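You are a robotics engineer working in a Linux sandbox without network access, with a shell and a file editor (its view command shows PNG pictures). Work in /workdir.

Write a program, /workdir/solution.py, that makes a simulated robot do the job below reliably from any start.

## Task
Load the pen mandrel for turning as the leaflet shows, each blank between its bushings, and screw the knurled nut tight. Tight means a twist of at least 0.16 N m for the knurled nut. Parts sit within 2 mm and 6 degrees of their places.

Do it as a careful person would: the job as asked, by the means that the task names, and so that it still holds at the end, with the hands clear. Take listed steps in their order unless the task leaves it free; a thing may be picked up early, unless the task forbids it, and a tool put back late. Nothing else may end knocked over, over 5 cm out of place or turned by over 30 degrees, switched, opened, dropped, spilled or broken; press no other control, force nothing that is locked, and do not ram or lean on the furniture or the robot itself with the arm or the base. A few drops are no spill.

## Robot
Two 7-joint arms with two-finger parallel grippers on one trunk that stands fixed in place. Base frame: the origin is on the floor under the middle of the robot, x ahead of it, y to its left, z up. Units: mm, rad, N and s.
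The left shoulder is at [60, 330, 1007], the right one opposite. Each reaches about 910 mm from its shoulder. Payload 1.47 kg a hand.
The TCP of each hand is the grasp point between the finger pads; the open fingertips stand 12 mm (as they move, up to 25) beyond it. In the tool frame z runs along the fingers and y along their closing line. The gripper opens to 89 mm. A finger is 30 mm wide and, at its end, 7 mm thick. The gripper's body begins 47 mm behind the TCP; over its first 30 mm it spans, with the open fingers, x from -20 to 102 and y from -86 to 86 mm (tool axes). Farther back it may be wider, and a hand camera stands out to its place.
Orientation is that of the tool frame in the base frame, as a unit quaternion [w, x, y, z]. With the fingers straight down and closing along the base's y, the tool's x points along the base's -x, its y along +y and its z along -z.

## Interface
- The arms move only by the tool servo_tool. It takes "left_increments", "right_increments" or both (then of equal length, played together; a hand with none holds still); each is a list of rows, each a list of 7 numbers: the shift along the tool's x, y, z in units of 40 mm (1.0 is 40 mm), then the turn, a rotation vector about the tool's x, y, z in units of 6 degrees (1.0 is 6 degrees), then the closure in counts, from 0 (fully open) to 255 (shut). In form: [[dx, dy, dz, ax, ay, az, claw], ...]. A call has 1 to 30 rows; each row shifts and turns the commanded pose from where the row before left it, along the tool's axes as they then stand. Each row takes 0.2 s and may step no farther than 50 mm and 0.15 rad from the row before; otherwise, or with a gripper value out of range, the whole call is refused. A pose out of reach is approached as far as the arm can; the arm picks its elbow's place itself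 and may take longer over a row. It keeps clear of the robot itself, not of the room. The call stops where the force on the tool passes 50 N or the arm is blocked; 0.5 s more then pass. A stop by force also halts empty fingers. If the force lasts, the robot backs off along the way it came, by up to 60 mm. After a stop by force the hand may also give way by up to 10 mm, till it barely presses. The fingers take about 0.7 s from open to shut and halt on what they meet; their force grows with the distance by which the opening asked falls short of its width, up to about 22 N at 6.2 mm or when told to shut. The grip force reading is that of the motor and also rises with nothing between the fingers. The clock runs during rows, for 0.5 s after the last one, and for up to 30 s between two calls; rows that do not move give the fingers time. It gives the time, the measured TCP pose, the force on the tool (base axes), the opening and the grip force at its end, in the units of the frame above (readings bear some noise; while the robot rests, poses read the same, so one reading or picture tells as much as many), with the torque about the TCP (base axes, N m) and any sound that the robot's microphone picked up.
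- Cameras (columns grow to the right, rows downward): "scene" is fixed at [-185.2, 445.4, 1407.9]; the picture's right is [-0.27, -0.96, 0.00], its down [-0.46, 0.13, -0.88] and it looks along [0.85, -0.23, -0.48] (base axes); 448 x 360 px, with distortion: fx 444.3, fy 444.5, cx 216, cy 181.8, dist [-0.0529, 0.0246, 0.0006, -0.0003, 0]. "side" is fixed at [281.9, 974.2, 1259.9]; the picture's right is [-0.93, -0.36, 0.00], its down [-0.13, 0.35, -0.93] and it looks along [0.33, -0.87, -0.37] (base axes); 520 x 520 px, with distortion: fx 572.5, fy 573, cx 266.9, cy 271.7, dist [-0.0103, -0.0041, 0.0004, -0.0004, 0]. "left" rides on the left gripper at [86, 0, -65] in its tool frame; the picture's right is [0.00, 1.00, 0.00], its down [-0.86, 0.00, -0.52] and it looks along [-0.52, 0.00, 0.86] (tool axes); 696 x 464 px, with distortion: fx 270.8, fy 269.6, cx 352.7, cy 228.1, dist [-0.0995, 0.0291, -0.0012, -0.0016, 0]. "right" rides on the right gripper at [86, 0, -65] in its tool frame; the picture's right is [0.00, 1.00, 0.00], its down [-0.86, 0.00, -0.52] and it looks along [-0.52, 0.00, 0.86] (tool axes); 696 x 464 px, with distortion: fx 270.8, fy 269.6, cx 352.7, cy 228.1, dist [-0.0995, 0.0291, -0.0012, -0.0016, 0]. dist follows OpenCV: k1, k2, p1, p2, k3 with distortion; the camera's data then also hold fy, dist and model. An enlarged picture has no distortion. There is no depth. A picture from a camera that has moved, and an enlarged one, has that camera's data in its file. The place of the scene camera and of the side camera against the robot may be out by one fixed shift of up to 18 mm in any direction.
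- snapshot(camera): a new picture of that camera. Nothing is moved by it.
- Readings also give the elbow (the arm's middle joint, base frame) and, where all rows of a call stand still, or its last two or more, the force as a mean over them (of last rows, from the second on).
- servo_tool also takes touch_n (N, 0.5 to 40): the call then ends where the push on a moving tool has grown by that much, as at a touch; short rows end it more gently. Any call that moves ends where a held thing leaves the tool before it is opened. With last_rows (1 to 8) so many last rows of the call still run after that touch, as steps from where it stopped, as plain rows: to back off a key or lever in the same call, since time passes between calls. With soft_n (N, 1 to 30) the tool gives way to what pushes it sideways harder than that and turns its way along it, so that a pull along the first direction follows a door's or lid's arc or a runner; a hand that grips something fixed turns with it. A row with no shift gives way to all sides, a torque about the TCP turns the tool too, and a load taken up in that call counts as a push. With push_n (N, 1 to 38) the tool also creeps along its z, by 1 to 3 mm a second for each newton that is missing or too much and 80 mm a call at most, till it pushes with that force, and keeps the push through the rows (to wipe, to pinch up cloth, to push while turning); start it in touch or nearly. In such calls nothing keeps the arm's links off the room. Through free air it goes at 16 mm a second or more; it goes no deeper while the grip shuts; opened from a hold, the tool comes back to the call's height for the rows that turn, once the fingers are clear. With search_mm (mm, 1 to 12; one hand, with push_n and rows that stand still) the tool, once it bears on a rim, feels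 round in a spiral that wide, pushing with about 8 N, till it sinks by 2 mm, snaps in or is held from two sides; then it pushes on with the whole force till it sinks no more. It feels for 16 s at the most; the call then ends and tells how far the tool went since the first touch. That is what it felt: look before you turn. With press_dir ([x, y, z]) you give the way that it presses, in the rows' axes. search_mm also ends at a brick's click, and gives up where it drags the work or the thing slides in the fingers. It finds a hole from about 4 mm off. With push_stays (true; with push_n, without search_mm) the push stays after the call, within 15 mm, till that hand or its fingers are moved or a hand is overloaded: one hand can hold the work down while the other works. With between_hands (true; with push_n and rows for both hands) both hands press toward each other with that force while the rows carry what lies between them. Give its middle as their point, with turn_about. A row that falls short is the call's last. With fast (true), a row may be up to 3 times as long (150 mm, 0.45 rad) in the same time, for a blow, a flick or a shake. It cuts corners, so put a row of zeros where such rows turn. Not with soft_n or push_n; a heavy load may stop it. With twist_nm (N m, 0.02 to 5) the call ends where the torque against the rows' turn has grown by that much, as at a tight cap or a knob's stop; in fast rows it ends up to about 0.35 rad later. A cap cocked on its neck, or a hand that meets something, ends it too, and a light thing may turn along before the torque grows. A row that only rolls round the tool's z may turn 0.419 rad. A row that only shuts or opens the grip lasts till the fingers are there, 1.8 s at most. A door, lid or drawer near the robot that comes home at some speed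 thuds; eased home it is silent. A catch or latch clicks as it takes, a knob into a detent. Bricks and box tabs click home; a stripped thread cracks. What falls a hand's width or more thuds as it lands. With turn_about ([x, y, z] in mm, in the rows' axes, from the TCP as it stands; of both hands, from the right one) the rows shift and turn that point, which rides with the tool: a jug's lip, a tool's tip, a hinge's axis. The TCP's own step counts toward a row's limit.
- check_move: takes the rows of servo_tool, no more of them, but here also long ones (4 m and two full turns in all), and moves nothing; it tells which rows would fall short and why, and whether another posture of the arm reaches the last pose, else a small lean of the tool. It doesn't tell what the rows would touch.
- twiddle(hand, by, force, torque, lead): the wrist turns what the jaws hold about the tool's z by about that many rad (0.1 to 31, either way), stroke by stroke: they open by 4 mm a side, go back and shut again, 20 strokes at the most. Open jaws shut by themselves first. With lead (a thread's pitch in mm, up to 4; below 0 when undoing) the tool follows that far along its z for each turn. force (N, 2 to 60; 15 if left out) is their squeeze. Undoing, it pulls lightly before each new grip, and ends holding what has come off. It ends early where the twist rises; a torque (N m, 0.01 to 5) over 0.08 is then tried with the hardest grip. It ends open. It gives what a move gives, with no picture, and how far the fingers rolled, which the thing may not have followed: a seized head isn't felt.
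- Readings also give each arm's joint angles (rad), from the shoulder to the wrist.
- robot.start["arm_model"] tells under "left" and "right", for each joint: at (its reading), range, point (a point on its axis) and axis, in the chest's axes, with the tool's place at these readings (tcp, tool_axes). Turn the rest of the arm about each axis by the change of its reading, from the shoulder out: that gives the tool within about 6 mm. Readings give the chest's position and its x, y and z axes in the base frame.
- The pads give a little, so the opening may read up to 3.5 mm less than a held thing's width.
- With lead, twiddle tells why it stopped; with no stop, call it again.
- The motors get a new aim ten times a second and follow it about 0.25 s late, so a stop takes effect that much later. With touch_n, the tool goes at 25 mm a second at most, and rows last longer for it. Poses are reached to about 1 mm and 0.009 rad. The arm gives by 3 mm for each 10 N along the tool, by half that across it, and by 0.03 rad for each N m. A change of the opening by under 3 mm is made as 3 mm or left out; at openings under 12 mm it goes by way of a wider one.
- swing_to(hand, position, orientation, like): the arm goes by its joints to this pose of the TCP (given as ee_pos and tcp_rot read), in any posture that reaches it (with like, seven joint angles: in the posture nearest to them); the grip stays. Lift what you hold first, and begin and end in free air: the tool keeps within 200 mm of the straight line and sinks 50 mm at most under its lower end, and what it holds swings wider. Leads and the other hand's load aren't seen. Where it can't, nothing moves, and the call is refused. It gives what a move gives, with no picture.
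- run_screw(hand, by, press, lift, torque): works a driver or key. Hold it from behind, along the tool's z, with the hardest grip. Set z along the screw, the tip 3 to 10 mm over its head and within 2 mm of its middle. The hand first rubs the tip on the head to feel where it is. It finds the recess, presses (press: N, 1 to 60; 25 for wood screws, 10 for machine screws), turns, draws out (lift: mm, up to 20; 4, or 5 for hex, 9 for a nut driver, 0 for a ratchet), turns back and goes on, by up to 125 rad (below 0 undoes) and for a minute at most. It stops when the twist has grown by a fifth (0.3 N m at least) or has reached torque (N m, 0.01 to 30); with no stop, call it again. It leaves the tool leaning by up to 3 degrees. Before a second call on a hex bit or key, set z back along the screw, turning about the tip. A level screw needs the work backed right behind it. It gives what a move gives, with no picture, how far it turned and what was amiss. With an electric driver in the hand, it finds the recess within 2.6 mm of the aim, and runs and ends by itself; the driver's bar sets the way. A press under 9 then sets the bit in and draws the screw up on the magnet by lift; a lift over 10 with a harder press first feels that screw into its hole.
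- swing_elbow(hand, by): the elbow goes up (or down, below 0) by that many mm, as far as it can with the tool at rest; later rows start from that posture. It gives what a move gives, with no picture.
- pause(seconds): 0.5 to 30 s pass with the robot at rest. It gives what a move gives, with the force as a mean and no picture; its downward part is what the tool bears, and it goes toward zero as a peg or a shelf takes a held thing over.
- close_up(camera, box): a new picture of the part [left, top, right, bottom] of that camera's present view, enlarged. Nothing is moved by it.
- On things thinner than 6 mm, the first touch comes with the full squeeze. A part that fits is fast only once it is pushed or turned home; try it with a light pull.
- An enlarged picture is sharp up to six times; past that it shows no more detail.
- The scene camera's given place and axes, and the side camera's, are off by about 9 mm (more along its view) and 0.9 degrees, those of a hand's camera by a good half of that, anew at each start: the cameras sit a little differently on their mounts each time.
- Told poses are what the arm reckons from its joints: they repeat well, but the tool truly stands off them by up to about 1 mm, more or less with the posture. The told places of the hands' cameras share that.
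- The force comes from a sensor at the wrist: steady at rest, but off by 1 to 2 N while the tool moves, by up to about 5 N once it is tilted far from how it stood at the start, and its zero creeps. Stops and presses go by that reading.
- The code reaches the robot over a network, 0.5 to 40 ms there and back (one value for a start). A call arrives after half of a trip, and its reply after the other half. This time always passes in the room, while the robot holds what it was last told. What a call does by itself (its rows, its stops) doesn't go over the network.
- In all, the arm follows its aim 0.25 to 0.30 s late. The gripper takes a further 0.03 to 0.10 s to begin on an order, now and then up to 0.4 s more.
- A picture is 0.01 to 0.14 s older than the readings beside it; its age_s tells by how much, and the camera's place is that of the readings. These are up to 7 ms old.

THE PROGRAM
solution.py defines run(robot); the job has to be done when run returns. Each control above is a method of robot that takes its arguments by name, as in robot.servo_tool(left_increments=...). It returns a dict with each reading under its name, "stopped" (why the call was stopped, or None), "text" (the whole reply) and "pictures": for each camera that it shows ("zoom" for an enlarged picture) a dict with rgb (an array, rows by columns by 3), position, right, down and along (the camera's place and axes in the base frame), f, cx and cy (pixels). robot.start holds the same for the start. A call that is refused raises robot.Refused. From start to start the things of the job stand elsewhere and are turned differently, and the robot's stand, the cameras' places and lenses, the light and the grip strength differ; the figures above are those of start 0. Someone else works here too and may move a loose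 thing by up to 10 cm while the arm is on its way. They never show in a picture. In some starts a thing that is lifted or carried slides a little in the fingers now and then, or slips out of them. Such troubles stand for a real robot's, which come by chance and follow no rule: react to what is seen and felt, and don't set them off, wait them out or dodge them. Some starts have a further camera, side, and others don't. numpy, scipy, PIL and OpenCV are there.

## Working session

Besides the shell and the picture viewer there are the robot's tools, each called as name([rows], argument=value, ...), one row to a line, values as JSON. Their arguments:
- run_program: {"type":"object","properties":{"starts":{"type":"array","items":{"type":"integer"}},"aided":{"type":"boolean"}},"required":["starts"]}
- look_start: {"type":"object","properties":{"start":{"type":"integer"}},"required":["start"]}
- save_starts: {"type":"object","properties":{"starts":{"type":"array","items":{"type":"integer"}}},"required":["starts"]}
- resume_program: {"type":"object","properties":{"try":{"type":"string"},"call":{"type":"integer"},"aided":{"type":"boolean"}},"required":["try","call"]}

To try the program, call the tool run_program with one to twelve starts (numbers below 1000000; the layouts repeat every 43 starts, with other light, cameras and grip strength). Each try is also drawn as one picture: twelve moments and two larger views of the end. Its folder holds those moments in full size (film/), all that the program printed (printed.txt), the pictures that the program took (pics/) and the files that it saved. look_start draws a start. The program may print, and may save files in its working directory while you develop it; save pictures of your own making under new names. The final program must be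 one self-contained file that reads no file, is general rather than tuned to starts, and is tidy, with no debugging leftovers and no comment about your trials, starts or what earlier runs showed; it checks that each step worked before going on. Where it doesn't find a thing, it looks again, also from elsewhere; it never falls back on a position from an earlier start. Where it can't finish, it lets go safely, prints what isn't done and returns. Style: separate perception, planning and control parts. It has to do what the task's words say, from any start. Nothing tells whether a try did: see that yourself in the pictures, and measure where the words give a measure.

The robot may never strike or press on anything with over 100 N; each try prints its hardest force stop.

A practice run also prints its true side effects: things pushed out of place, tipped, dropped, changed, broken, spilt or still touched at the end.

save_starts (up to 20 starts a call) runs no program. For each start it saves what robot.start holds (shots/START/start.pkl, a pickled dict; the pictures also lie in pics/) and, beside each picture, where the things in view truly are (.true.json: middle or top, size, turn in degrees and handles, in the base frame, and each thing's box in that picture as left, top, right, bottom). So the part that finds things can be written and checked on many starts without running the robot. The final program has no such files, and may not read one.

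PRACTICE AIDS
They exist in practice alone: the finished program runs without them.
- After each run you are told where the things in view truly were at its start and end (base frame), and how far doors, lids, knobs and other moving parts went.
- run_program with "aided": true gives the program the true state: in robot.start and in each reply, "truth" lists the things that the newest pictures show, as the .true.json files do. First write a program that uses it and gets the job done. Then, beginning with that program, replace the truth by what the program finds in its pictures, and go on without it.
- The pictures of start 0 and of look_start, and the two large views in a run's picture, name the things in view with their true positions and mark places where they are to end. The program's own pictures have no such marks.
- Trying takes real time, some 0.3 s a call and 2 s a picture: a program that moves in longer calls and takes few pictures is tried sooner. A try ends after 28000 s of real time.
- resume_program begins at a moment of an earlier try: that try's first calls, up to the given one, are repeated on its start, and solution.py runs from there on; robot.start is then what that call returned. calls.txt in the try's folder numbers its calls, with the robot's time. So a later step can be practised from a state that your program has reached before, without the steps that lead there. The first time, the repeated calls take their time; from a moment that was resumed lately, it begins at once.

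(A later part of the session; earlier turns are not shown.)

```bash
cd /workdir && cat src/32_mandrel.py src/34_bench.py src/36_parts.py src/38_checks.py
```

```text
# ======================================================================================
# Perception: the mandrel, and the hand camera's true mounting
# ======================================================================================

def spot_mandrel(pictures, step=4.0):
    """Rough poses of the mandrel's base, best first: an orange rectangle on blue with a dark middle."""
    plan = Plan(Pose([650, 0, BENCH_HEIGHT + Mandrel.BASE_THICKNESS]), 450, 750, step)
    yaws, (a, b) = deg(np.arange(0, 180, 7.5)), Mandrel.BASE
    votes = np.zeros((len(yaws), *plan.points.shape[:2]), np.float32)
    for picture in pictures:
        rgb, seen = plan.view(picture)
        orange = np.clip((warmth(rgb) - 0.1) / 0.2, 0, 1) * seen
        blue = np.clip(0.3 - warmth(rgb) / 0.12, 0, 1) * seen
        for vote, yaw in zip(votes, yaws):
            u, v = np.abs(kernel_axes(100, step, yaw))
            wood = convolved(orange, (u < a - 2) & (v < b - 2) & (np.hypot(u, v) > 22))
            middle = convolved(orange, np.hypot(u, v) < 12)
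            around = convolved(blue - orange, (u < a + 20) & (v < b + 20) & ((u > a + 2) | (v > b + 2)))
            vote += ndimage.gaussian_filter(wood ** 2 * np.clip(wood - middle + 0.2, 0, 0.7) * np.clip(around + 0.2, 0, 1), 4 / step)
    best, found = votes.max(0), []
    while best.max() > 0.04 and len(found) < 3:
        cell = np.unravel_index(best.argmax(), best.shape)
        found.append(yawed(plan.points[cell], yaws[votes[(slice(None), *cell)].argmax()]))
        best[np.linalg.norm(plan.points - plan.points[cell], axis=-1) < 90] = 0
    return found


def fit_mandrel(picture, guess, slack):
    """The mandrel's pose as this one picture shows it, searched within `slack` mm of the guess; None if absent."""
    turns = span(deg(slack / 2), deg(1.5))
    shifts = grid(span(slack, 1.2), span(slack, 1.2), span(slack, 8.0)) @ [EX, EY, unit(picture.eye - guess.p)]
    pose, _ = search(Mandrel, [guess.nudged(np.r_[0, 0, 0, 0, 0, turn]) for turn in turns], [picture], shifts, step=4.0)
    pose = refine(Mandrel, pose, [picture], [3, 3, 8, 0.003, 0.003, 0.02], reaches=(2.0, 1.5, 1.0, 0.7))
    tip, score = find_tip(picture, pose, 5.0)
    if score < 0.3:
        return None
    pose = refine(Mandrel, aimed_at(pose, tip), [picture], [2, 2, 2, 0.01, 0.01, 0.02], reaches=(0.8, 0.5, 0.4))
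    return pose if edge_scores(Mandrel, pose, [picture])[0] > 0.5 else None


def aimed_at(mandrel, tip):
    """The mandrel tilted about its foot until its rod points at the given tip."""
    axis = mandrel.R[:, 2]
    return Pose(mandrel.p, rotation(np.cross(axis, unit(tip - mandrel.p))) @ mandrel.R)


def find_tip(picture, mandrel, slack):
    """Where the rod's end shows, taken at its known height, and how well."""
    guess = Pose(mandrel.to_world(Mandrel.LANDMARKS[-1]))
    pose, _ = search(RodTip, [guess], [picture], grid(span(slack, 0.15), span(slack, 0.15), [0]))
    pose = refine(RodTip, pose, [picture], [0.5, 0.5, 0, 0, 0, 0], reaches=(0.3, 0.2))
    return pose.p, edge_scores(RodTip, pose, [picture])[0]


def fit_fingers(picture, fingers, tool):
    """The tool's pose as the picture shows it, and how well."""
    axes = picture.camera.R
    pose, _ = search(fingers, [tool], [picture], grid(span(6, 0.3), span(6, 0.3), span(8, 1.0)) @ axes.T)
    pose = refine(fingers, pose, [picture], [2, 2, 2, 0.002, 0.002, 0.005], axes, reaches=(0.8, 0.5, 0.3))
    return pose, edge_scores(fingers, pose, [picture])[0]


def calibrate(sightings, anchors=()):
    """The one upright mandrel and the camera mount that explain all sightings, (picture, mandrel
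    pose in it), and all anchors, (picture, known points, where they show in it)."""
    first = sightings[0][1]

    def misfit(picture, mount, points, seen):
        return (picture.remounted(mount).project(points) - picture.project(seen)).ravel() / picture.scale(seen.mean(0))

    def residuals(x):
        points = yawed(x[:3], x[3]).to_world(Mandrel.LANDMARKS)
        return np.concatenate([misfit(picture, x[4:], points, pose.to_world(Mandrel.LANDMARKS)) / 0.3 for picture, pose in sightings]
                              + [misfit(picture, x[4:], known, seen) / 0.12 for picture, known, seen in anchors]
                              + [x[4:7] / [6, 6, 20], x[7:] / 0.012])

    x = least_squares(residuals, np.r_[first.p, first.yaw, np.zeros(6)], loss="soft_l1", x_scale=[1, 1, 1, .01] + [1] * 3 + [.005] * 3).x
    return yawed(x[:3], x[3]), x[4:]


# ======================================================================================
# Perception: the fixtures on the bench
# ======================================================================================

class Survey:
    """Views of the bench from several stations; each view is a mosaic of pictures."""

    def __init__(self, views, scene):
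        self.views, self.scene = views, scene
        self.plan = Plan(scene.mandrel.at_height(scene.bench), 580, 280, 2.0)
        self.layer = lru_cache(maxsize=None)(self.layer)
        for picture in sum(views, []):
            picture.blinds = [*picture.blinds, *scene.rod_blinds()]
        near = np.abs(self.plan.local[..., :2] / [280, 140]).max(-1) < 1
        tones = np.vstack([tone[seen & near] for tone, seen in self.layer(0)])
        self.bench_tone = np.median(tones[tones[:, 1] < np.median(tones[:, 1])], axis=0)

    def layer(self, lift):
        """For each view, its tones on the plan raised by `lift`, and where it has any."""
        points, layers = self.plan.points + lift * UP, []
        for view in self.views:
            tones, seen = np.zeros(points.shape, np.float32), np.zeros(points.shape[:2], bool)
            for picture in view:
                here = picture.shows(points)
                if here.any():
                    tones[here] = picture.tones(points[here])
                    seen |= here
            layers.append((tones, seen))
        return layers

    def cover(self, shade, lift):
        """The share of the views that show the shade at each place of the raised plan, and where any view reaches."""
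        total = sum(shade.match(tones - self.bench_tone) * seen for tones, seen in self.layer(lift))
        count = sum(seen.astype(np.float32) for _, seen in self.layer(lift))
        return total / np.maximum(count, 1), count > 0

    def bare_places(self):
        """Places with nothing but bench for some way round."""
        bare = ndimage.distance_transform_edt(self.cover(BLUE, 0)[0] > 0.3) * self.plan.step > 40
        return self.plan.points[::8, ::8][bare[::8, ::8]]

    def pictures_of(self, place):
        """From each view, the picture that has the place nearest to its middle."""
        point = place + 20 * UP

        def off_middle(picture):
            return np.abs(picture.project(point) / picture.rgb.shape[1::-1] - 0.5).max()
        best = [min(view, key=off_middle) for view in self.views]
        return [picture for picture in best if picture.frames(point, 8)]

    def best_match(self, image, yaws, template, reach):
        """The pose on the plan at which template(u, v) -> (inside, outside) best fits the image, and how well."""
        plan, best = self.plan, (-np.inf, None)
        coarse = cv2.blur(image.astype(np.float32), (2, 2))[::2, ::2]
        for yaw in yaws:
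            inside, outside = template(*kernel_axes(reach, 2 * plan.step, yaw))
            merit = convolved(coarse, inside) - convolved(coarse, outside)
            if merit.max() > best[0]:
                cell = np.unravel_index(merit.argmax(), merit.shape)
                best = (merit.max(), yawed(plan.points[::2, ::2][cell], plan.frame.yaw + yaw))
        return best[1], best[0]


def find_slab(survey, slab, taken):
    """The fixture of that kind outside of the boxes taken by others; None if it is not to be seen."""
    def template(u, v):
        over = np.maximum(np.abs(u) - slab.half[0], np.abs(v) - slab.half[1])
        return over < -2, (over > 2) & (over < 16)

    wood, seen = survey.cover(slab.shade, slab.height)
    wood = np.where(seen, wood, 0.4)
    for box in taken:
        wood = wood * (box.distance(survey.plan.points + 8 * UP) > 3)
    guess, merit = survey.best_match(wood, deg(np.arange(0, 180, 5)), template, np.hypot(*slab.half) + 20)
    if merit < 0.25:
        return None
    guess = guess.shifted(slab.height * UP)
    pictures = [picture for view in survey.views for picture in view if picture.frames(guess.p, -150)]
    turned = [guess.nudged(np.r_[0, 0, 0, 0, 0, turn]) for turn in span(deg(7.5), deg(1.5))]
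    slack = span(slab.half[0] / 4, 1.5)
    pose, _ = search(slab, turned, pictures, grid(slack, slack, [0]), step=3.0)
    return Fixture(slab, refine(slab, pose, pictures, [2, 2, 0, 0, 0, 0.03], reaches=(2.5, 1.5)))


def find_leaflet(survey):
    """By the line where the paper meets the bench."""
    def template(u, v):
        over = np.abs(u) - Leaflet.HALF_WIDTH
        return (over < 0) & (v > 2) & (v < 22), (over < 30) & (v > -22) & (v < np.where(over < 0, -2, 8))

    paper, _ = survey.cover(PAPER, 0)
    pose, merit = survey.best_match(paper * (survey.plan.local[..., 1] > -30), span(deg(44), deg(2)), template, Leaflet.HALF_WIDTH + 40)
    return Fixture(Leaflet, pose) if merit > 0.25 else None


def find_wall(survey):
    """A wall is assumed to stand wherever the bench ends on the right."""
    blue, _ = survey.cover(BLUE, 0)
    local = survey.plan.local
    share = blue[:, np.abs(local[0, :, 1]) < 140].mean(1)
    return Fixture(Wall, survey.plan.frame @ Pose([local[share > 0.25, 0, 0].max(), 0, 0]))


def find_fixtures(survey):
    fixtures, taken = [find_leaflet(survey), find_wall(survey)], [survey.scene.base()]
    for slab in (KIT_TRAY, BUSHING_BOARD, BLANK_STAND):
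        fixtures.append(find_slab(survey, slab, taken))
        taken += fixtures[-1].solids()[:1] if fixtures[-1] else []
    return [fixture for fixture in fixtures if fixture]


# ======================================================================================
# Perception: the loose parts
# ======================================================================================

def posed(kind, place, floor, lean, yaw):
    """A part resting on a floor at that place, with its axis `lean` off the vertical toward `yaw`."""
    R = rotation(yaw * UP) @ rotation(lean * EY)
    return Pose([place[0], place[1], floor + kind.half_height(R[2, 2])], R)


def postures(kind, leans, step):
    """(lean, yaw) of the distinct ways in which a part may rest at those leans (degrees)."""
    found = []
    for lean in leans:
        if lean > 90 and kind.reversible:
            continue
        if lean % 180 == 0:
            yaws = np.arange(0, 90, step / 2) if kind.square else [0]
        else:
            yaws = np.arange(0, 180 if lean == 90 and kind.reversible else 360, step)
        found += [(deg(lean), deg(yaw)) for yaw in yaws]
    return found


def colour_score(kind, pose, pictures, bench_tone):
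    """The share of the part's visible surface that has its shade."""
    matches = []
    for picture in pictures:
        points = pose.to_world(kind.skin(pose.to_local(picture.eye)))
        points = points[picture.shows(points)]
        if len(points):
            matches.append(kind.shade.match(picture.tones(points) - bench_tone))
    return float(np.concatenate(matches).mean()) if matches else 0.0


def outline_score(kind, pose, picture):
    """From 0 to 1: the share of the model's edges that lie right on edges in the picture, times
    the share of the picture's edges on and about the part that the model accounts for."""
    scale = picture.scale(pose.p)
    local, normals = picture.outline(kind, pose, min(0.5, 1 / scale))
    if len(local) < 20:
        return 0.0
    pixels, play = picture.project(pose.to_world(local)), 0.7 + 0.3 * scale
    offsets, sureness = nearest_edges(picture, pixels, normals, 3 * play)
    hits = sureness * np.exp(-0.5 * (offsets / play) ** 2)
    ridges, weights = picture.ridges
    hull = cv2.convexHull(pixels.astype(np.float32))[:, 0]
    near = ((ridges > hull.min(0) - 2.5 * scale) & (ridges < hull.max(0) + 2.5 * scale)).all(1)
    gaps = KDTree(pixels).query(ridges[near])[0]
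    inside = np.array([cv2.pointPolygonTest(hull, ridge, False) > 0 for ridge in ridges[near].tolist()], bool)
    weights = weights[near] * (inside | (gaps < 2.5 * scale))
    return float(hits.mean() * (weights @ np.exp(-0.5 * (gaps / (play + 0.4)) ** 2)) / max(weights.sum(), 1e-6))


def blobs(image, radius, distance):
    """How much a disc outshines the discs at that distance on both sides of it, whichever way; lines give nothing."""
    disc = convolved(image, np.hypot(*kernel_axes(radius, 1, 0)) <= radius)
    beside = [ndimage.shift(disc, distance * heading(way)[:2], order=0) for way in deg(np.arange(0, 360, 22.5))]
    return disc - np.minimum(beside[:8], beside[8:]).max(0)


@dataclass
class Sighting:
    part: Part
    score: float


class PartFinder:
    """Finds parts in a survey: colour says where to try, and edges say what is there and how it lies."""
    SURE, LIKELY, POSSIBLE = 0.38, 0.24, 0.16
    # leans in degrees, how much a sighting of them counts, and at how many places they are tried
    POSTURES = (((0,), 1.0, 6), ((90,), 0.95, 6), ((180,), 0.85, 6), ((20, 40, 60, 75, 105, 120, 140, 160), 0.8, 2))

    def __init__(self, survey):
        self.survey, self.scene = survey, survey.scene

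    def places(self, kind, taken, count):
        """Where the kind's shade stands out from its surroundings, best first."""
        survey, plan = self.survey, self.survey.plan
        lifts = (11, 28, 45) if kind.square else (11, 28)
        merit = np.max([blobs(survey.cover(kind.shade, lift)[0], kind.radius / plan.step, (kind.length / 2 + kind.radius + 6) / plan.step)
                        for lift in lifts], axis=0)
        merit *= self.on_bench
        for solid in taken:
            merit *= solid.distance(np.dstack([plan.points[..., :2], np.full(merit.shape, solid.pose.p[2])])) > 3
        places = []
        while len(places) < count and merit.max() > 0.03:
            places.append(plan.points[np.unravel_index(merit.argmax(), merit.shape)])
            merit[np.linalg.norm(plan.points - places[-1], axis=-1) < kind.radius + kind.length / 4] = 0
        return places

    @cached_property
    def on_bench(self):
        """Where on the plan a loose part can be."""
        plan = self.survey.plan
        blue = ndimage.binary_opening(self.survey.cover(BLUE, 0)[0] > 0.5, iterations=4)
        pieces, _ = ndimage.label(blue)
        cells = np.argwhere(pieces == np.bincount(pieces[blue]).argmax())[:, ::-1].astype(np.int32)
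        area = cv2.fillConvexPoly(np.zeros(blue.shape, np.uint8), cv2.convexHull(cells), 1) > 0
        area = ndimage.binary_dilation(area, np.ones((25, 1))) & (np.hypot(plan.local[..., 0], plan.local[..., 1]) > Mandrel.FLANGE[0])
        for fixture in self.scene.fixtures:
            if fixture.model in (Leaflet, Wall):
                for solid in fixture.solids():
                    area &= solid.distance(plan.points) > (16 if fixture.model is Wall else 0)
            if fixture.model is Leaflet:
                u, v, _ = np.moveaxis(fixture.pose.to_local(plan.points), -1, 0)
                area &= (v < 0) | (np.abs(u) > Leaflet.HALF_WIDTH + 0.8 * v)
        return area

    def appraise(self, kind, pose, pictures):
        """How well the pictures bear out the part; each of them may be a little out of line."""
        colour = colour_score(kind, pose, pictures, self.survey.bench_tone)
        outlines = [outline_score(kind, aligned(kind, pose, picture), picture) for picture in pictures]
        return float(np.mean([score for score in outlines if score] or [0.0])) * min(1.0, 0.3 + colour / 0.5)

    def could_rest(self, part, taken):
        """Whether the part is level, or has something to lean on."""
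        props = self.scene.fixed_solids()[1:] + taken
        return is_level(part.pose) or any(solid.distance(part.pose.p) < part.kind.diagonal / 2 + 3 for solid in props)

    def fit(self, kind, place, leans, pictures):
        """The best sighting of the kind near the place, among those leans."""
        fineness = 1.0 if max((picture.scale(place) for picture in pictures), default=0) < 2.5 else 0.65
        slack = span(kind.length / 4 + 3, fineness * (1.4 if kind.square else 1.0))
        step, shifts, trials = 3.5 if kind.square else 2.0, grid(slack, slack, [0]), []
        for floor in self.scene.floors(place, kind.length / 2 + 5):
            for lean, yaw in postures(kind, leans, 15 if kind.square else 22.5):
                trials.append(search(kind, [posed(kind, place, floor, lean, yaw)], pictures, shifts, step))
        sightings = [Sighting(None, 0.0)]
        for guess, _ in sorted(trials, key=lambda trial: -trial[1])[:4]:
            pose = settled(kind, guess, pictures, fineness * np.array([1.8, 1.2, 0.9]))
            if is_level(guess) or not is_level(pose, deg(9)):
                sightings.append(Sighting(Part(kind, pose), self.appraise(kind, pose, pictures)))
        return max(sightings, key=lambda sighting: sighting.score)

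    def identify(self, kind, places, pictures_of, taken, enough):
        """The best sighting at any of the places; the usual ways to rest are tried first."""
        best = Sighting(None, 0.0)
        for leans, weight, count in self.POSTURES:
            for place in places[:count]:
                sighting = self.fit(kind, place, leans, pictures_of(place))
                if sighting.part and all(solid.distance(sighting.part.pose.p) > 2 for solid in taken):
                    sighting.score *= weight if self.could_rest(sighting.part, taken) else 0.7 * weight
                    best = max(best, sighting, key=lambda other: other.score)
                if best.score > enough:
                    return best
        return best

    def find_all(self, kinds):
        """A sighting for each of the kinds that can be made out; the showiest are looked for first."""
        found = []
        for kind in sorted(kinds, key=(LONG_BLANK, NUT, BRASS_BUSHING, SHORT_BLANK, SPACER, BLACK_BUSHING, STEEL_BUSHING).index):
            taken = [other.part.solid() for other in found]
            sighting = self.identify(kind, self.places(kind, taken, 6), self.survey.pictures_of, taken, self.SURE)
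            if sighting.score > self.POSSIBLE:
                found.append(sighting)
        return found


def is_level(pose, tolerance=0.01):
    """Whether the part stands or lies flat."""
    return abs(wrap(np.arccos(np.clip(pose.R[2, 2], -1, 1)), np.pi / 2)) < tolerance


def aligned(kind, pose, picture):
    """The pose shifted a little across the line of sight, to where this one picture has it."""
    axes = picture.camera.R
    pose, _ = search(kind, [pose], [picture], grid(span(1.6, 0.4), span(1.6, 0.4), [0]) @ axes.T)
    return refine(kind, pose, [picture], [0.25, 0.25, 0, 0, 0, 0], axes, (0.8,), 1.0)


def settled(kind, pose, pictures, reaches):
    """The pose refined on the pictures, in the ways that a part resting like this is free."""
    rise = abs(pose.R[2, 2])
    if rise > 0.999:
        return refine(kind, pose, pictures, [2, 2, 0.7, 0, 0, 0.1 * kind.square], reaches=reaches, step=1.0)
    axes = rotation(azimuth_of(pose.R[:, 2]) * UP)
    freedom = [2, 2, 0.7, 0, 0, 0.15] if rise < 0.001 else [2, 2, 3, 0.1 * kind.square, 0.15, 0.15]
    return refine(kind, pose, pictures, freedom, axes, reaches, step=1.0)



# ======================================================================================
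# Perception: close looks at one part
# ======================================================================================

def resting(part, picture, slack):
    """The part as the picture shows it, at rest within `slack` mm of where it was thought to be."""
    kind, pose = part.kind, part.pose
    turns = span(deg(12), deg(4)) if kind.square or abs(part.axis[2]) < 0.99 else [0]
    shifts = grid(span(slack, 0.4), span(slack, 0.4), [0])
    pose, _ = search(kind, [pose.nudged(np.r_[0, 0, 0, 0, 0, turn]) for turn in turns], [picture], shifts)
    pose = settled(kind, pose, [picture], (0.9, 0.6, 0.4))
    return Sighting(Part(kind, pose), outline_score(kind, pose, picture))


def overturned(part):
    """The part with its ends swapped, filling the same room."""
    return Part(part.kind, part.pose @ FLIP)


def support(kind, pose, picture):
    """The length (mm) of the picture's edges that the part accounts for, each counted once, less
    a share of the length of the edges that it should show."""
    scale = picture.scale(pose.p)
    local, normals = picture.outline(kind, pose, 1 / scale)
    if len(local) < 20:
        return 0.0
    pixels, play = picture.project(pose.to_world(local)), 0.7 + 0.2 * scale
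    offsets, sureness = nearest_edges(picture, pixels, normals, 3 * play)
    crowds = [KDTree(points).query_ball_point(points, 1.6, return_length=True) for points in (pixels + offsets[:, None] * normals, pixels)]
    return float((sureness * np.exp(-0.5 * (offsets / play) ** 2) / crowds[0] - 0.3 / crowds[1]).sum() * 3.2 / scale)


def between_fingers(kind, expected, tool, picture):
    """The held part's pose as the picture shows it. It may have slid along the pads and turned about their
    closing line; a turn, or a slide along the line of sight, is only believed if it fits clearly better."""
    closing = tool.R[:, 1]
    across = unit(np.cross(closing, expected.p - picture.eye))
    axes = np.stack([np.cross(closing, across), closing, across], 1)

    def fitted(turn, depths, freedom):
        shifts = grid(depths, span(1.6, 0.4), span(12, 0.4)) @ axes.T
        pose, _ = search(kind, [expected.nudged(np.r_[0, 0, 0, turn * closing])], [picture], shifts)
        pose = refine(kind, pose, [picture], [freedom, 0.7, 1.5, 0.01, 0.015, 0.01], axes, reaches=(0.9, 0.6, 0.4, 0.3))
        return support(kind, pose, picture), pose

    still, pose = fitted(0.0, [0], 0.15)
    slid, other = max((fitted(turn, span(8, 2.0), 1.0) for turn in span(deg(36), deg(2 if kind.square else 3))), key=lambda fit: fit[0])
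    return expected if max(still, slid) < 8 else other if slid > 1.12 * still + 1 else pose


class Stacked:
    """A kind of part on the rod, less the edges that the rod or the part below it hides or shares."""

    def __init__(self, kind):
        self.kind = kind

    def edges(self, eye, step):
        points, tangents = self.kind.edges(eye, step)
        shown = (points[:, 2] > self.kind.level(self.kind.band[0]) + 1) & (np.hypot(points[:, 0], points[:, 1]) > 5)
        return points[shown], tangents[shown]


def on_rod(scene, picture):
    """How far over its seat the next part shows on the rod, and how well."""
    kind, seat = STACK[scene.loaded], scene.seat(scene.loaded)
    model, sideways = Stacked(kind), unit(np.cross(UP, picture.eye - seat.p))
    poses = [seat @ yawed([0, 0, 0], turn) for turn in (span(deg(44), deg(4)) if kind.square else [0])]
    pose, score = search(model, poses, [picture], grid(span(2.4, 0.3), np.arange(-3.5, 14, 0.3)) @ [sideways, UP], step=0.7)
    return pose.p[2] - seat.p[2], score
```

```bash
cd /workdir && cat src/40_kinematics.py src/42_grips.py
```

```text
# ======================================================================================
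# Planning: the arm's reach and postures
# ======================================================================================

class Chain:
    """The kinematics of one arm."""
    WRIST_BACK, WRIST_ASIDE, WRIST_REACH = 247.0, 76.0, 645.0   # from the TCP along and across the tool; from the shoulder
    MARGIN = np.array([0.3, 0.2, 0.3, 0.22, 0.3, 0.25, 0.3])    # kept from each joint's ends
    POSTURE = np.array([0, 0, 4e-4, 0, 4e-5, 0, 0])             # how firmly each joint is drawn to zero

    def __init__(self, model, chest_position, chest_axes):
        chest = Pose(chest_position, np.array(chest_axes, float).T)
        self.points, self.axes = chest.to_world(model["point"]), np.array(model["axis"]) @ chest.R.T
        self.tool = chest @ Pose(model["tcp"], np.array(model["tool_axes"], float).T)
        self.at, self.limits = np.array(model["at"]), np.array(model["range"])
        self.shoulder = self.points[0]

    def forward(self, joints):
        """A point on each joint's axis, the axes, and the tool's pose."""
        R, p, points, axes = np.eye(3), np.zeros(3), [], []
        for point, axis, angle in zip(self.points, self.axes, joints - self.at):
            points.append(R @ point + p)
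            axes.append(R @ axis)
            R = R @ rotation(axis * angle)
            p = points[-1] - R @ point
        return np.array(points), np.array(axes), Pose(p, R) @ self.tool

    def outward(self, point):
        return azimuth_of(point - self.shoulder)

    def seed(self, pose, bend=1.0):
        """Joint angles of the elbow-up posture with that bend of the wrist, roughly right for the pose."""
        joints = np.array([0.0, 0.4, 0.0, 1.6, 0.0, bend, 0.0])
        wrist = pose.to_world([0, 0, -self.WRIST_BACK])
        joints[0] = self.outward(wrist) * np.sign(self.axes[0, 2])
        _, axes, tool = self.forward(joints)
        joints[6] = wrap(hand_azimuth(pose) - self.outward(wrist)) * -np.sign(axes[6] @ tool.R[:, 2])
        return joints

    def step(self, pose, joints, pull):
        """The least change of the joints toward the pose, each drawn to zero by `pull`, and how far off the pose they are."""
        points, axes, tool = self.forward(joints)
        error = np.r_[(pose.p - tool.p) / 300, rotation_vector(pose.R @ tool.R.T)]
        jacobian = np.vstack([np.cross(axes, tool.p - points).T / 300, axes.T])
        step = np.linalg.solve(jacobian.T @ jacobian + np.diag(pull + 2e-4), jacobian.T @ error - pull * joints)
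        return step * min(1.0, 0.4 / max(np.abs(step).max(), 1e-9)), np.linalg.norm(error)

    def solve(self, pose, joints=None):
        """Joint angles for the pose with the elbow up, clear of the joints' ends; None if there are none."""
        x, y, z = pose.to_local(self.shoulder)
        if np.hypot(np.hypot(x, y) - self.WRIST_ASIDE, z + self.WRIST_BACK) > self.WRIST_REACH:
            return None
        joints = self.seed(pose) if joints is None else joints
        for _ in range(40):
            step, error = self.step(pose, joints, self.POSTURE)
            joints = np.clip(joints + step, self.limits[:, 0] + self.MARGIN, self.limits[:, 1] - self.MARGIN)
            if np.abs(step).max() < 2e-3:
                break
        return joints if error < 0.006 else None

    def track(self, poses, joints):
        """The joint angles at poses that lie close together, as the servo would find them: by the least
        motion from these. None if the arm falls short or a joint comes near its end."""
        path = []
        for pose in poses:
            for _ in range(6):
                step, error = self.step(pose, joints, np.zeros(7))
                joints = joints + step
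                if error < 0.01:
                    break
            if error > 0.01 or (np.abs(joints[:, None] - self.limits).min(1) < self.MARGIN / 2).any() or joints[3] < self.MARGIN[3]:
                return None
            path.append(joints)

    def solutions(self, pose):
        """Joint angles for the pose with the wrist bent one way and the other; those with the least rolled forearm first."""
        found = (self.solve(pose, self.seed(pose, bend)) for bend in (1.0, -1.0))
        return sorted((joints for joints in found if joints is not None), key=lambda joints: abs(joints[4]))


def hand_azimuth(pose):
    return azimuth_of(np.cross(UP, pose.R[:, 1]))


def viewpoint(target, distance, azimuth, tilt, slant=0.0):
    """A tool pose whose camera is at that distance from the target, looking `slant` off straight down toward the azimuth."""
    R = facing(azimuth, tilt)
    eye = target - distance * (np.sin(slant) * heading(azimuth) - np.cos(slant) * UP)
    return Pose(eye - R @ CAMERA_IN_TOOL.p, R)


# ======================================================================================
# Planning: clearances and grips
# ======================================================================================

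LEAST_CLEARANCE = 1.2
GOOD_CLEARANCE = 5.0
RELEASE_PLAY = 8.0      # how much wider than a part the fingers open to let go of it


@lru_cache(maxsize=None)
def hand_spheres(opening):
    """The hand as groups of points in the tool frame, each with the room that it needs; the pads come first."""
    pads, backs = finger_boxes(opening)[0::4], [box for k, box in enumerate(finger_boxes(opening)) if k % 4]
    groups = [(pads, 3.5, 0.0), (backs, 5.0, 0.5), (CAMERA_BOXES, 5.0, 2.0)]
    return [(np.vstack([box.surface(step) for box in boxes]), room) for boxes, step, room in groups] + [(body_points(), 3.5)]


@lru_cache(maxsize=None)
def finger_points(opening):
    """A few points on the pads and the plates behind them."""
    boxes = finger_boxes(opening)
    return np.vstack([box.surface(7.5) for box in boxes[0::4] + boxes[1::4]])


def clearance(points, radii, solids):
    """The least gap between the spheres and the solids, counted up to twice a good one."""
    middle, least = points.mean(0), 2 * GOOD_CLEARANCE
    size = np.linalg.norm(points - middle, axis=1).max() + np.max(radii)
    for solid in solids:
        if solid.distance(middle) - size < least:
            least = min(least, float((solid.distance(points) - radii).min()))
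    return least


def room_at(places, points, solids):
    """The gap between the solids and the points, shifted to each of the places; zero where it is too small."""
    room = np.full(len(places), 2 * GOOD_CLEARANCE)
    for some in (points[::11], points):
        for solid in solids:
            left = room > LEAST_CLEARANCE
            room[left] = np.minimum(room[left], solid.distance(some + places[left, None]).min(1))
    return np.where(room > LEAST_CLEARANCE, room, 0)


def hand_clearance(pose, opening, solids):
    return min(clearance(pose.to_world(points), room, solids) for points, room in hand_spheres(round(opening)))


def arm_spheres(chain, joints):
    """Middles and radii of spheres that fill out the wrist and the forearm."""
    points, axes, tool = chain.forward(joints)
    flange = tool.to_world(np.linspace([0, 0, -185], [0, 0, -265], 4))
    to_elbow = axes[4] * np.sign(axes[4] @ (points[3] - points[5]))
    wrist = points[5] + grid([0, 45, 90], [-32, 0, 32]) @ [to_elbow, axes[5]]
    forearm = points[5] + np.arange(135, 360, 45)[:, None] * to_elbow
    return np.vstack([flange, (flange[1] + points[5]) / 2, wrist, forearm, points[3]]), np.repeat([45, 48, 62, 70], [5, 9, 5, 1])


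def arm_clearance(chain, path, solids):
    """The least gap between the arm and the solids, over the sets of joint angles."""
    middles, radii = zip(*(arm_spheres(chain, joints) for joints in path))
    return float(min((solid.distance(np.vstack(middles)) - np.concatenate(radii)).min() for solid in solids))


@dataclass(frozen=True)
class Grip:
    """How the fingers hold an upright band of that width and length: their tilt, and how far
    ahead of its axis and above its lower end their corner stands."""
    width: float
    length: float
    tilt: float
    ahead: float
    up: float

    @cached_property
    def tool(self):
        """The tool's pose in a frame at the band's middle, with the camera's side toward x."""
        R = facing(0, self.tilt)
        return Pose([self.ahead, 0, self.up - self.length / 2] - R @ [-FINGER_HALF_WIDTH, 0, fingertip_reach(self.width)], R)

    @cached_property
    def contact(self):
        """The length of band that lies between the pads even if the aim is a little off."""
        ahead, up = np.array([[-1.5], [1.5]]) - self.ahead, np.arange(0.25, self.length, 0.5) - self.up
        across, behind = ahead * np.cos(self.tilt) + up * np.sin(self.tilt), up * np.cos(self.tilt) - ahead * np.sin(self.tilt)
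        return 0.5 * ((0 < across) & (across < 2 * FINGER_HALF_WIDTH) & (0 < behind) & (behind < 38)).sum(1).min()

    @cached_property
    def cost(self):
        wanted, foot = (18.0, 16.0) if self.length > 30 else (min(9.0, self.length - 2.5), 2.5)
        off_centre = abs(self.ahead + FINGER_HALF_WIDTH) if self.tilt < deg(10) else 0.0
        return 0.8 * max(0.0, wanted - self.contact) + 0.1 * abs(self.up - foot) + 0.02 * abs(self.ahead) + 0.1 * off_centre


@lru_cache(maxsize=None)
def grips(width, length, tilt):
    """The sound grips at that tilt, best first."""
    ups = np.arange(-4.0, 40.0, 4.0) if length > 30 else np.r_[-24:0:2.0, 0.5:8:1.0, 9:20:2.0]
    every = (Grip(width, length, tilt, ahead, up) for ahead, up in grid(np.arange(-28.5, 13.0, 1.5), ups))
    return sorted((grip for grip in every if grip.contact >= (12 if length > 30 else 5)), key=lambda grip: grip.cost)


@dataclass
class Handle:
    """A stretch of a part that the fingers can close on: its frame has x toward the camera's side."""
    part: Part
    frame: Pose
    width: float
    length: float


def handles(part, spin_step=deg(15)):
    """The ways to close on the part across its band."""
    kind, found = part.kind, []
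    middle = part.pose @ Pose(kind.level(np.mean(kind.band)) * UP)
    for frame, held in ((middle, part), (middle @ FLIP, Part(kind, part.pose @ FLIP) if kind.reversible else part)):
        if kind.square:
            spins = deg([0, 90, 180, 270])
        elif abs(part.axis[2]) > 0.87:
            spins = np.arange(0, 2 * np.pi, spin_step)
        else:
            spins = azimuth_of(frame.R[2]) + np.pi + deg([0, -15, 15, 180, 165, 195])
        found += [Handle(held, frame @ yawed([0, 0, 0], spin), 2 * kind.radius, kind.band[1] - kind.band[0]) for spin in spins]
    return found


def end_handles(part):
    """The ways to close on the two ends of a lying part."""
    kind, across = part.kind, unit(np.cross(part.axis, UP) + 1e-9)
    face = 2 * min(kind.barrels[0][0], kind.barrels[-1][0])
    return [Handle(part, Pose(part.pose.p, np.stack([side * across, side * part.axis, np.cross(across, part.axis)], 1)), kind.length, face)
            for side in (-1, 1) if abs(part.axis[2]) < 0.6]
```

```bash
cd /workdir && cat src/44_planner.py
```

```text
# ======================================================================================
# Planning: taking a part and bringing it somewhere
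# ======================================================================================

@dataclass
class Hold:
    """A part between the fingers: its pose in the tool frame, and its width there."""
    kind: Kind
    pose: Pose
    width: float

    def tool_for(self, part_pose):
        return part_pose @ self.pose.inverse()


@dataclass
class Stance:
    """A tool pose at a part, and the way down to it from above."""
    hold: Hold
    tool: Pose
    opening: float
    cost: float
    drop: float = 0.0           # how far the part is still to go when let go here
    way: list = None            # poses from the height of travel to one straight over the tool pose
    joints: np.ndarray = None   # those of the first of them

    @property
    def part_pose(self):
        return self.tool @ self.hold.pose

    def over(self, point, height, back=0.0):
        """The tool pose shifted till the part's lower end is that high over the point and that far toward the hand."""
        lower_end = self.part_pose.to_world([0, 0, -self.hold.kind.length / 2])
        return self.tool.shifted(point + height * UP - back * heading(hand_azimuth(self.tool)) - lower_end)


@dataclass
class Transfer:
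    taking: Stance
    placing: Stance
    threads: bool   # onto the rod, not to a better place on the bench

    @property
    def cost(self):
        return self.taking.cost + self.placing.cost


class Planner:
    """Finds how to take a part and where to bring it, for one arm and the scene as it is known."""
    THREADING_TILTS = tuple(deg([45, 50, 56, 62, 70, 80, 90]))
    OTHER_TILTS = tuple(deg([-25, -12, 0, 12, 25, 35, 45, 56, 62, 70, 80, 90, 105, 120, 135]))
    PLAYS = (16.0, 11.0, 7.0, 5.0)                 # how much wider than a part the fingers may open to take it
    SLIDES = (0, 3, 6, 10, 15, 20, 30, 45, 60)     # heights over its seat from which a part may be let slide
    DROPS = (0, 1.5, 3, 5)                         # the same over the bench
    LIFTS = ((20, 35, 55), (80, 110))              # heights by which a part may be lifted to cross the bench: good, fair
    STRAINED = 11.0                                # the cost above which a part is first brought to a better place

    def __init__(self, chain, scene):
        self.chain, self.scene, self.failures = chain, scene, []

    def travel_height(self, kind=None):
        return self.scene.tip[2] + (120 if kind and kind.square else 95)

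    def posture(self, pose):
        """Joint angles for a pose high over the bench that keep the arm off the room; None if there are none."""
        joints = self.chain.solve(pose)
        return joints if joints is not None and arm_clearance(self.chain, [joints], self.scene.solids()) > 5 else None

    def awkwardness(self, tool):
        return 0.6 * abs(wrap(hand_azimuth(tool) - self.chain.outward(tool.p)))

    def ways_down(self, stance):
        """Straight down; off the rod also with the fingers first swung away from the robot, which brings the wrist nearer."""
        tool, outward = stance.tool, self.chain.outward(stance.tool.p)
        high = tool.at_height(self.travel_height(stance.hold.kind))
        yield [high]
        if high.p[2] - tool.p[2] > 180 and flat_distance(stance.part_pose.p, self.scene.tip) > 20:
            for swing, lift in ((20, 120), (35, 85), (50, 85)):
                yield [high.nudged(np.r_[0, 0, 0, -deg(swing) * heading(outward + np.pi / 2)]), tool.shifted(lift * UP)]

    def reach(self, stance, solids):
        """Adds the way down to the stance, and its cost; False if the arm cannot follow any."""
        postures = self.chain.solutions(stance.tool)
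        if not postures or any(hand_clearance(stance.tool.shifted(lift * UP), stance.opening, solids) < 0 for lift in (20, 45, 75, 110)):
            return False
        for (detours, way), joints in product(enumerate(self.ways_down(stance)), postures):
            path = self.chain.track(along([stance.tool, *way[::-1]], 30.0), joints)
            if path is None:
                continue
            travel, room = np.abs(np.diff(path, axis=0)).sum(0), arm_clearance(self.chain, path[::2], solids)
            if travel.max() < 1.6 and room > 3 and all(hand_clearance(pose, stance.opening, solids) > 8 for pose in along(way, 50.0) if detours):
                stance.way, stance.joints = way, path[-1]
                stance.cost += 2.0 * max(0.0, travel.max() - 1.0) + 2.0 * max(0.0, 0.7 - path[:, 3].min()) + 0.2 * max(0.0, 20 - room) + 0.5 * detours
                return True
        return False

    def cheapest(self, stances, solids):
        """Of the stances, the cheapest that the arm can reach; None if there is none."""
        best = None
        for stance in sorted(stances, key=lambda stance: stance.cost):
            if best and stance.cost >= best.cost:
                break
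            if self.reach(stance, solids) and not (best and best.cost <= stance.cost):
                best = stance
        return best

    # ---- taking

    def takings(self, handle, tilt, solids):
        """Stances in which the hand fits round the handle at that tilt."""
        near = [solid for solid in solids if solid.distance(handle.frame.p) < 45 + handle.width / 2]
        options, stances = grips(handle.width, handle.length, tilt), []
        R = handle.frame.R @ options[0].tool.R
        places, costs = handle.frame.to_world([grip.tool.p for grip in options]), np.array([grip.cost for grip in options])
        for play in self.PLAYS:
            opening = handle.width + play
            fingers = np.vstack([finger_points(opening), finger_points(handle.width)]) @ R.T
            for count in (8, len(options)):
                room = room_at(places[:count], fingers, near)
                fitting = np.where(room > 0, costs[:count] + 1.5 * np.maximum(0, 2.4 - room), np.inf)
                if fitting.min() < costs[min(count, len(costs) - 1)] + 0.3:
                    break
            for _ in range(3):
                best = fitting.argmin()
                if np.isinf(fitting[best]):
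                    break
                tool = Pose(places[best], R)
                room = hand_clearance(tool.shifted(2.5 * UP), opening, solids)
                if room > LEAST_CLEARANCE:
                    cost = fitting[best] + 0.25 * (16 - play) + 1.2 * max(0, GOOD_CLEARANCE - room) + self.awkwardness(tool) + self.ill_repute(tool)
                    stances.append(Stance(Hold(handle.part.kind, tool.inverse() @ handle.part.pose, handle.width), tool, opening, cost))
                    if room > GOOD_CLEARANCE - 1:
                        return stances
                    break
                fitting[np.linalg.norm(places[:count] - places[best], axis=1) < 6] = np.inf
        return stances

    def ill_repute(self, tool):
        """The cost of being much like a tool pose in which taking a part has failed."""
        return sum(6.0 for other in self.failures if np.linalg.norm(other.p - tool.p) < 30 and turn_between(other.R, tool.R) < deg(25))

    def best_pair(self, part, part_handles, tilts, placing):
        """The cheapest (taking, placing) stances that share a hold; None if there are none."""
        solids, ways, goals, best = self.scene.solids(without=part), [], {}, (np.inf, None)
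        for handle in part_handles:
            for tilt in tilts:
                options = grips(handle.width, handle.length, tilt)
                tool = handle.frame @ options[0].tool
                if tool.R[2, 2] < -0.4 and abs(tool.R[2, 1]) < 0.5 and tool.R[2, 0] > -0.62:
                    ways.append((options[0].cost + self.awkwardness(tool), handle, tilt))
        for bound, handle, tilt in sorted(ways, key=lambda way: way[0]):
            if bound >= best[0]:
                break
            for taking in self.takings(handle, tilt, solids):
                if taking.cost >= best[0]:
                    continue
                key = tuple(np.round(np.r_[taking.hold.pose.p, taking.hold.pose.R[:, 2]], 2))
                if key not in goals:
                    goals[key] = placing(taking.hold, solids)
                goal = goals[key]
                if goal and taking.cost + goal.cost < best[0] and self.reach(taking, solids) and taking.cost + goal.cost < best[0]:
                    best = (taking.cost + goal.cost, (taking, goal))
        return best[1]

    # ---- placing

    def lowered(self, hold, target, drops, solids, room=LEAST_CLEARANCE):
        """The lowest stance, of those `drops` over the target, in which the hand has room to let go; None if there is none."""
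        tool, opening = hold.tool_for(target), hold.width + RELEASE_PLAY
        if tool.R[2, 2] > 0.1 or tool.R[2, 0] < -0.65 or self.awkwardness(tool) > 0.6 * deg(155):
            return None
        for drop in drops:
            lifted = tool.shifted(drop * UP)
            if all(hand_clearance(lifted, gap, solids) > room for gap in (opening, hold.width)):
                return Stance(hold, lifted, opening, self.awkwardness(tool), drop)
        return None

    def seating(self, hold, spin, solids, room=LEAST_CLEARANCE):
        """The stance in which to let go of the held part on the rod, turned by `spin`; None if there is no room."""
        kind, goal = hold.kind, self.scene.goal()
        depth = self.scene.tip[2] - (goal.p[2] - kind.length / 2)
        slides = [slide for slide in self.SLIDES if slide <= (10 if kind.square else max(0, depth - 7))]
        stance = self.lowered(hold, goal @ yawed([0, 0, 0], spin), slides, solids, room)
        if stance:
            stance.cost += 0.08 * stance.drop + 2.0 * kind.square * max(0, stance.drop - 3)
        return stance

    def seatings(self, hold, solids):
        """The stances, all round the rod, in which the hand has room to let go of the held part."""
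        stances = [self.seating(hold, spin, solids) for spin in deg(np.arange(0, 360, 90 if hold.kind.square else 30))]
        return [stance for stance in stances if stance and self.awkwardness(stance.tool) < 0.6 * deg(125)]

    def threading(self, hold, solids):
        """The best stance in which to let go of the held part on the rod; None if there is none."""
        return self.cheapest(self.seatings(hold, solids), solids)

    def turning(self, nut):
        """The stance from straight above, with the pads over the whole knurl, in which the wrist turns the nut."""
        width, middle = 2 * NUT.radius, nut.pose.to_world(NUT.level(NUT.band[0] - 1.5) * UP)
        tool = Pose(middle + fingertip_reach(width) * UP, facing(self.chain.outward(middle), 0))
        stance = Stance(Hold(NUT, tool.inverse() @ nut.pose, width), tool, width + 20, 0.0)
        return stance if self.reach(stance, self.scene.solids()) else None

    def regripping(self, part):
        """A stance in which to take hold of a part that is caught on the rod; None if there is none."""
        pair = self.best_pair(part, handles(part), self.THREADING_TILTS, self.threading)
        return pair and pair[0]

    def roomy_places(self, solids, count=3):
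        """Places on the bare bench, well within reach, with the most room round them."""
        places = self.scene.bare
        room = np.min([solid.distance(places + 10 * UP) for solid in solids[1:]], axis=0)
        distance = np.hypot(*(places - self.chain.shoulder)[:, :2].T)
        merit, found = np.minimum(room, 90) - 0.25 * np.abs(distance - 570) - 1000 * (room < 35), []
        while len(found) < count and merit.max() > -500:
            found.append(places[merit.argmax()])
            merit[np.linalg.norm(places - found[-1], axis=1) < 80] = -np.inf
        return found

    def setting_down(self, hold, solids, lean):
        """The best stance in which to leave the held part on the bench at that lean; None if there is none."""
        kind, bench = hold.kind, self.scene.bench
        roll = azimuth_of(hold.pose.R[1]) - np.pi / 2 if abs(hold.pose.R[1, 2]) < 0.7 else azimuth_of(-hold.pose.R[2])
        for place in self.roomy_places(solids):
            stances = []
            for yaw, half_turn in grid(np.arange(0, 2 * np.pi, deg(30)), [0, np.pi] if lean else [0]):
                target = posed(kind, place, bench, lean, yaw) @ yawed([0, 0, 0], half_turn - roll)
                stance = self.lowered(hold, target, self.DROPS, solids)
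                if stance:
                    next_turn = abs(wrap(yaw - self.chain.outward(place))) if lean and not kind.reversible else 0.0
                    stance.cost += 0.8 * stance.drop + 0.8 * next_turn
                    stances.append(stance)
            best = self.cheapest(stances, solids)
            if best or not stances:
                return best
        return None

    def dumping(self, hold):
        """A stance in which to leave the held part on the bench anyhow; None if there is none."""
        solids, stances = self.scene.solids(), []
        for place in self.roomy_places(solids):
            R = facing(self.chain.outward(place), deg(20))
            part_pose = Pose(place + hold.kind.half_height((R @ hold.pose.R)[2, 2]) * UP, R @ hold.pose.R)
            stances.append(self.lowered(hold, part_pose, range(0, 40, 4), solids))
        return self.cheapest(list(filter(None, stances)), solids)

    def transfer(self, part):
        """Onto the rod if that can be done in one go, else a step toward it; None if the part cannot be taken."""
        def plan(part_handles, tilts, lean=None):
            placing = self.threading if lean is None else lambda hold, solids: self.setting_down(hold, solids, lean)
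            pair = self.best_pair(part, part_handles, tilts, placing)
            return pair and Transfer(*pair, threads=lean is None)

        direct = plan(handles(part), self.THREADING_TILTS)
        if direct and direct.cost < self.STRAINED:
            return direct
        for detour in (lambda: plan(handles(part), self.OTHER_TILTS, 0.0),
                       lambda: plan(handles(part) + end_handles(part), self.OTHER_TILTS, np.pi / 2)):
            transfer = detour()
            if transfer and not (direct and direct.cost < transfer.cost + 4):
                return transfer
        return direct

    # ---- carrying

    def routes(self, start, placing, threads):
        """Ways from the pose to over the stance: across the bench, and for the rod up beside it and over its end."""
        if not threads:
            yield [start, placing.tool.at_height(max(start.p[2], placing.tool.p[2] + 40))]
            return
        over = placing.over(self.scene.tip, 40, placing.hold.kind.radius + 14)
        for back, R in ((60, over.R), (130, over.R), (150, start.R)):
            top = placing.over(self.scene.tip, 40, back)
            yield [start, Pose([*top.p[:2], start.p[2]], R), top, over]

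    def low_routes(self, hold, tool, joints, transfer):
        """Clear routes for the held part from the tool pose, the low ones first, each with the stance that it leads to."""
        scene, solids = self.scene, self.scene.solids()
        placings = self.seatings(hold, solids) if transfer.threads else [transfer.placing]
        placings.sort(key=lambda stance: stance.cost + 0.5 * turn_between(stance.tool.R, tool.R))
        obstacles = solids + [upright_cylinder(scene.mandrel.p, Mandrel.FLANGE[0], Mandrel.TIP[1])]
        for lifts, placing in product(self.LIFTS, placings):
            if not (placing.way or self.reach(placing, solids)) or placing.cost > transfer.placing.cost + 3:
                continue
            for alike in zip(*(self.routes(tool.shifted(lift * UP), placing, transfer.threads) for lift in lifts)):
                route = next((route for route in alike if self.has_room(hold, route[:3], obstacles)), None)
                if route and self.is_smooth([tool, *route, *placing.way[::-1]], joints, solids):
                    yield route, placing

    @staticmethod
    def has_room(hold, route, solids):
        """Whether the hand and its part keep well clear of the solids all along the route."""
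        body = hold.pose.to_world(Box(Pose([0, 0, 0]), hold.kind.solid().half).surface(5.0))
        return all(min(clearance(pose.to_world(body), 0.0, solids), hand_clearance(pose, hold.width, solids)) > 8
                   for pose in along(route, 12.0))

    def is_smooth(self, route, joints, solids):
        """Whether the arm, from these joint angles, gets along the route well clear of the solids and with no quick turn of a joint."""
        path = self.chain.track(along(route, 25.0), joints)
        return path is not None and np.abs(np.diff(path, axis=0)).max() < 0.35 and arm_clearance(self.chain, path[2:], solids) > 20
```

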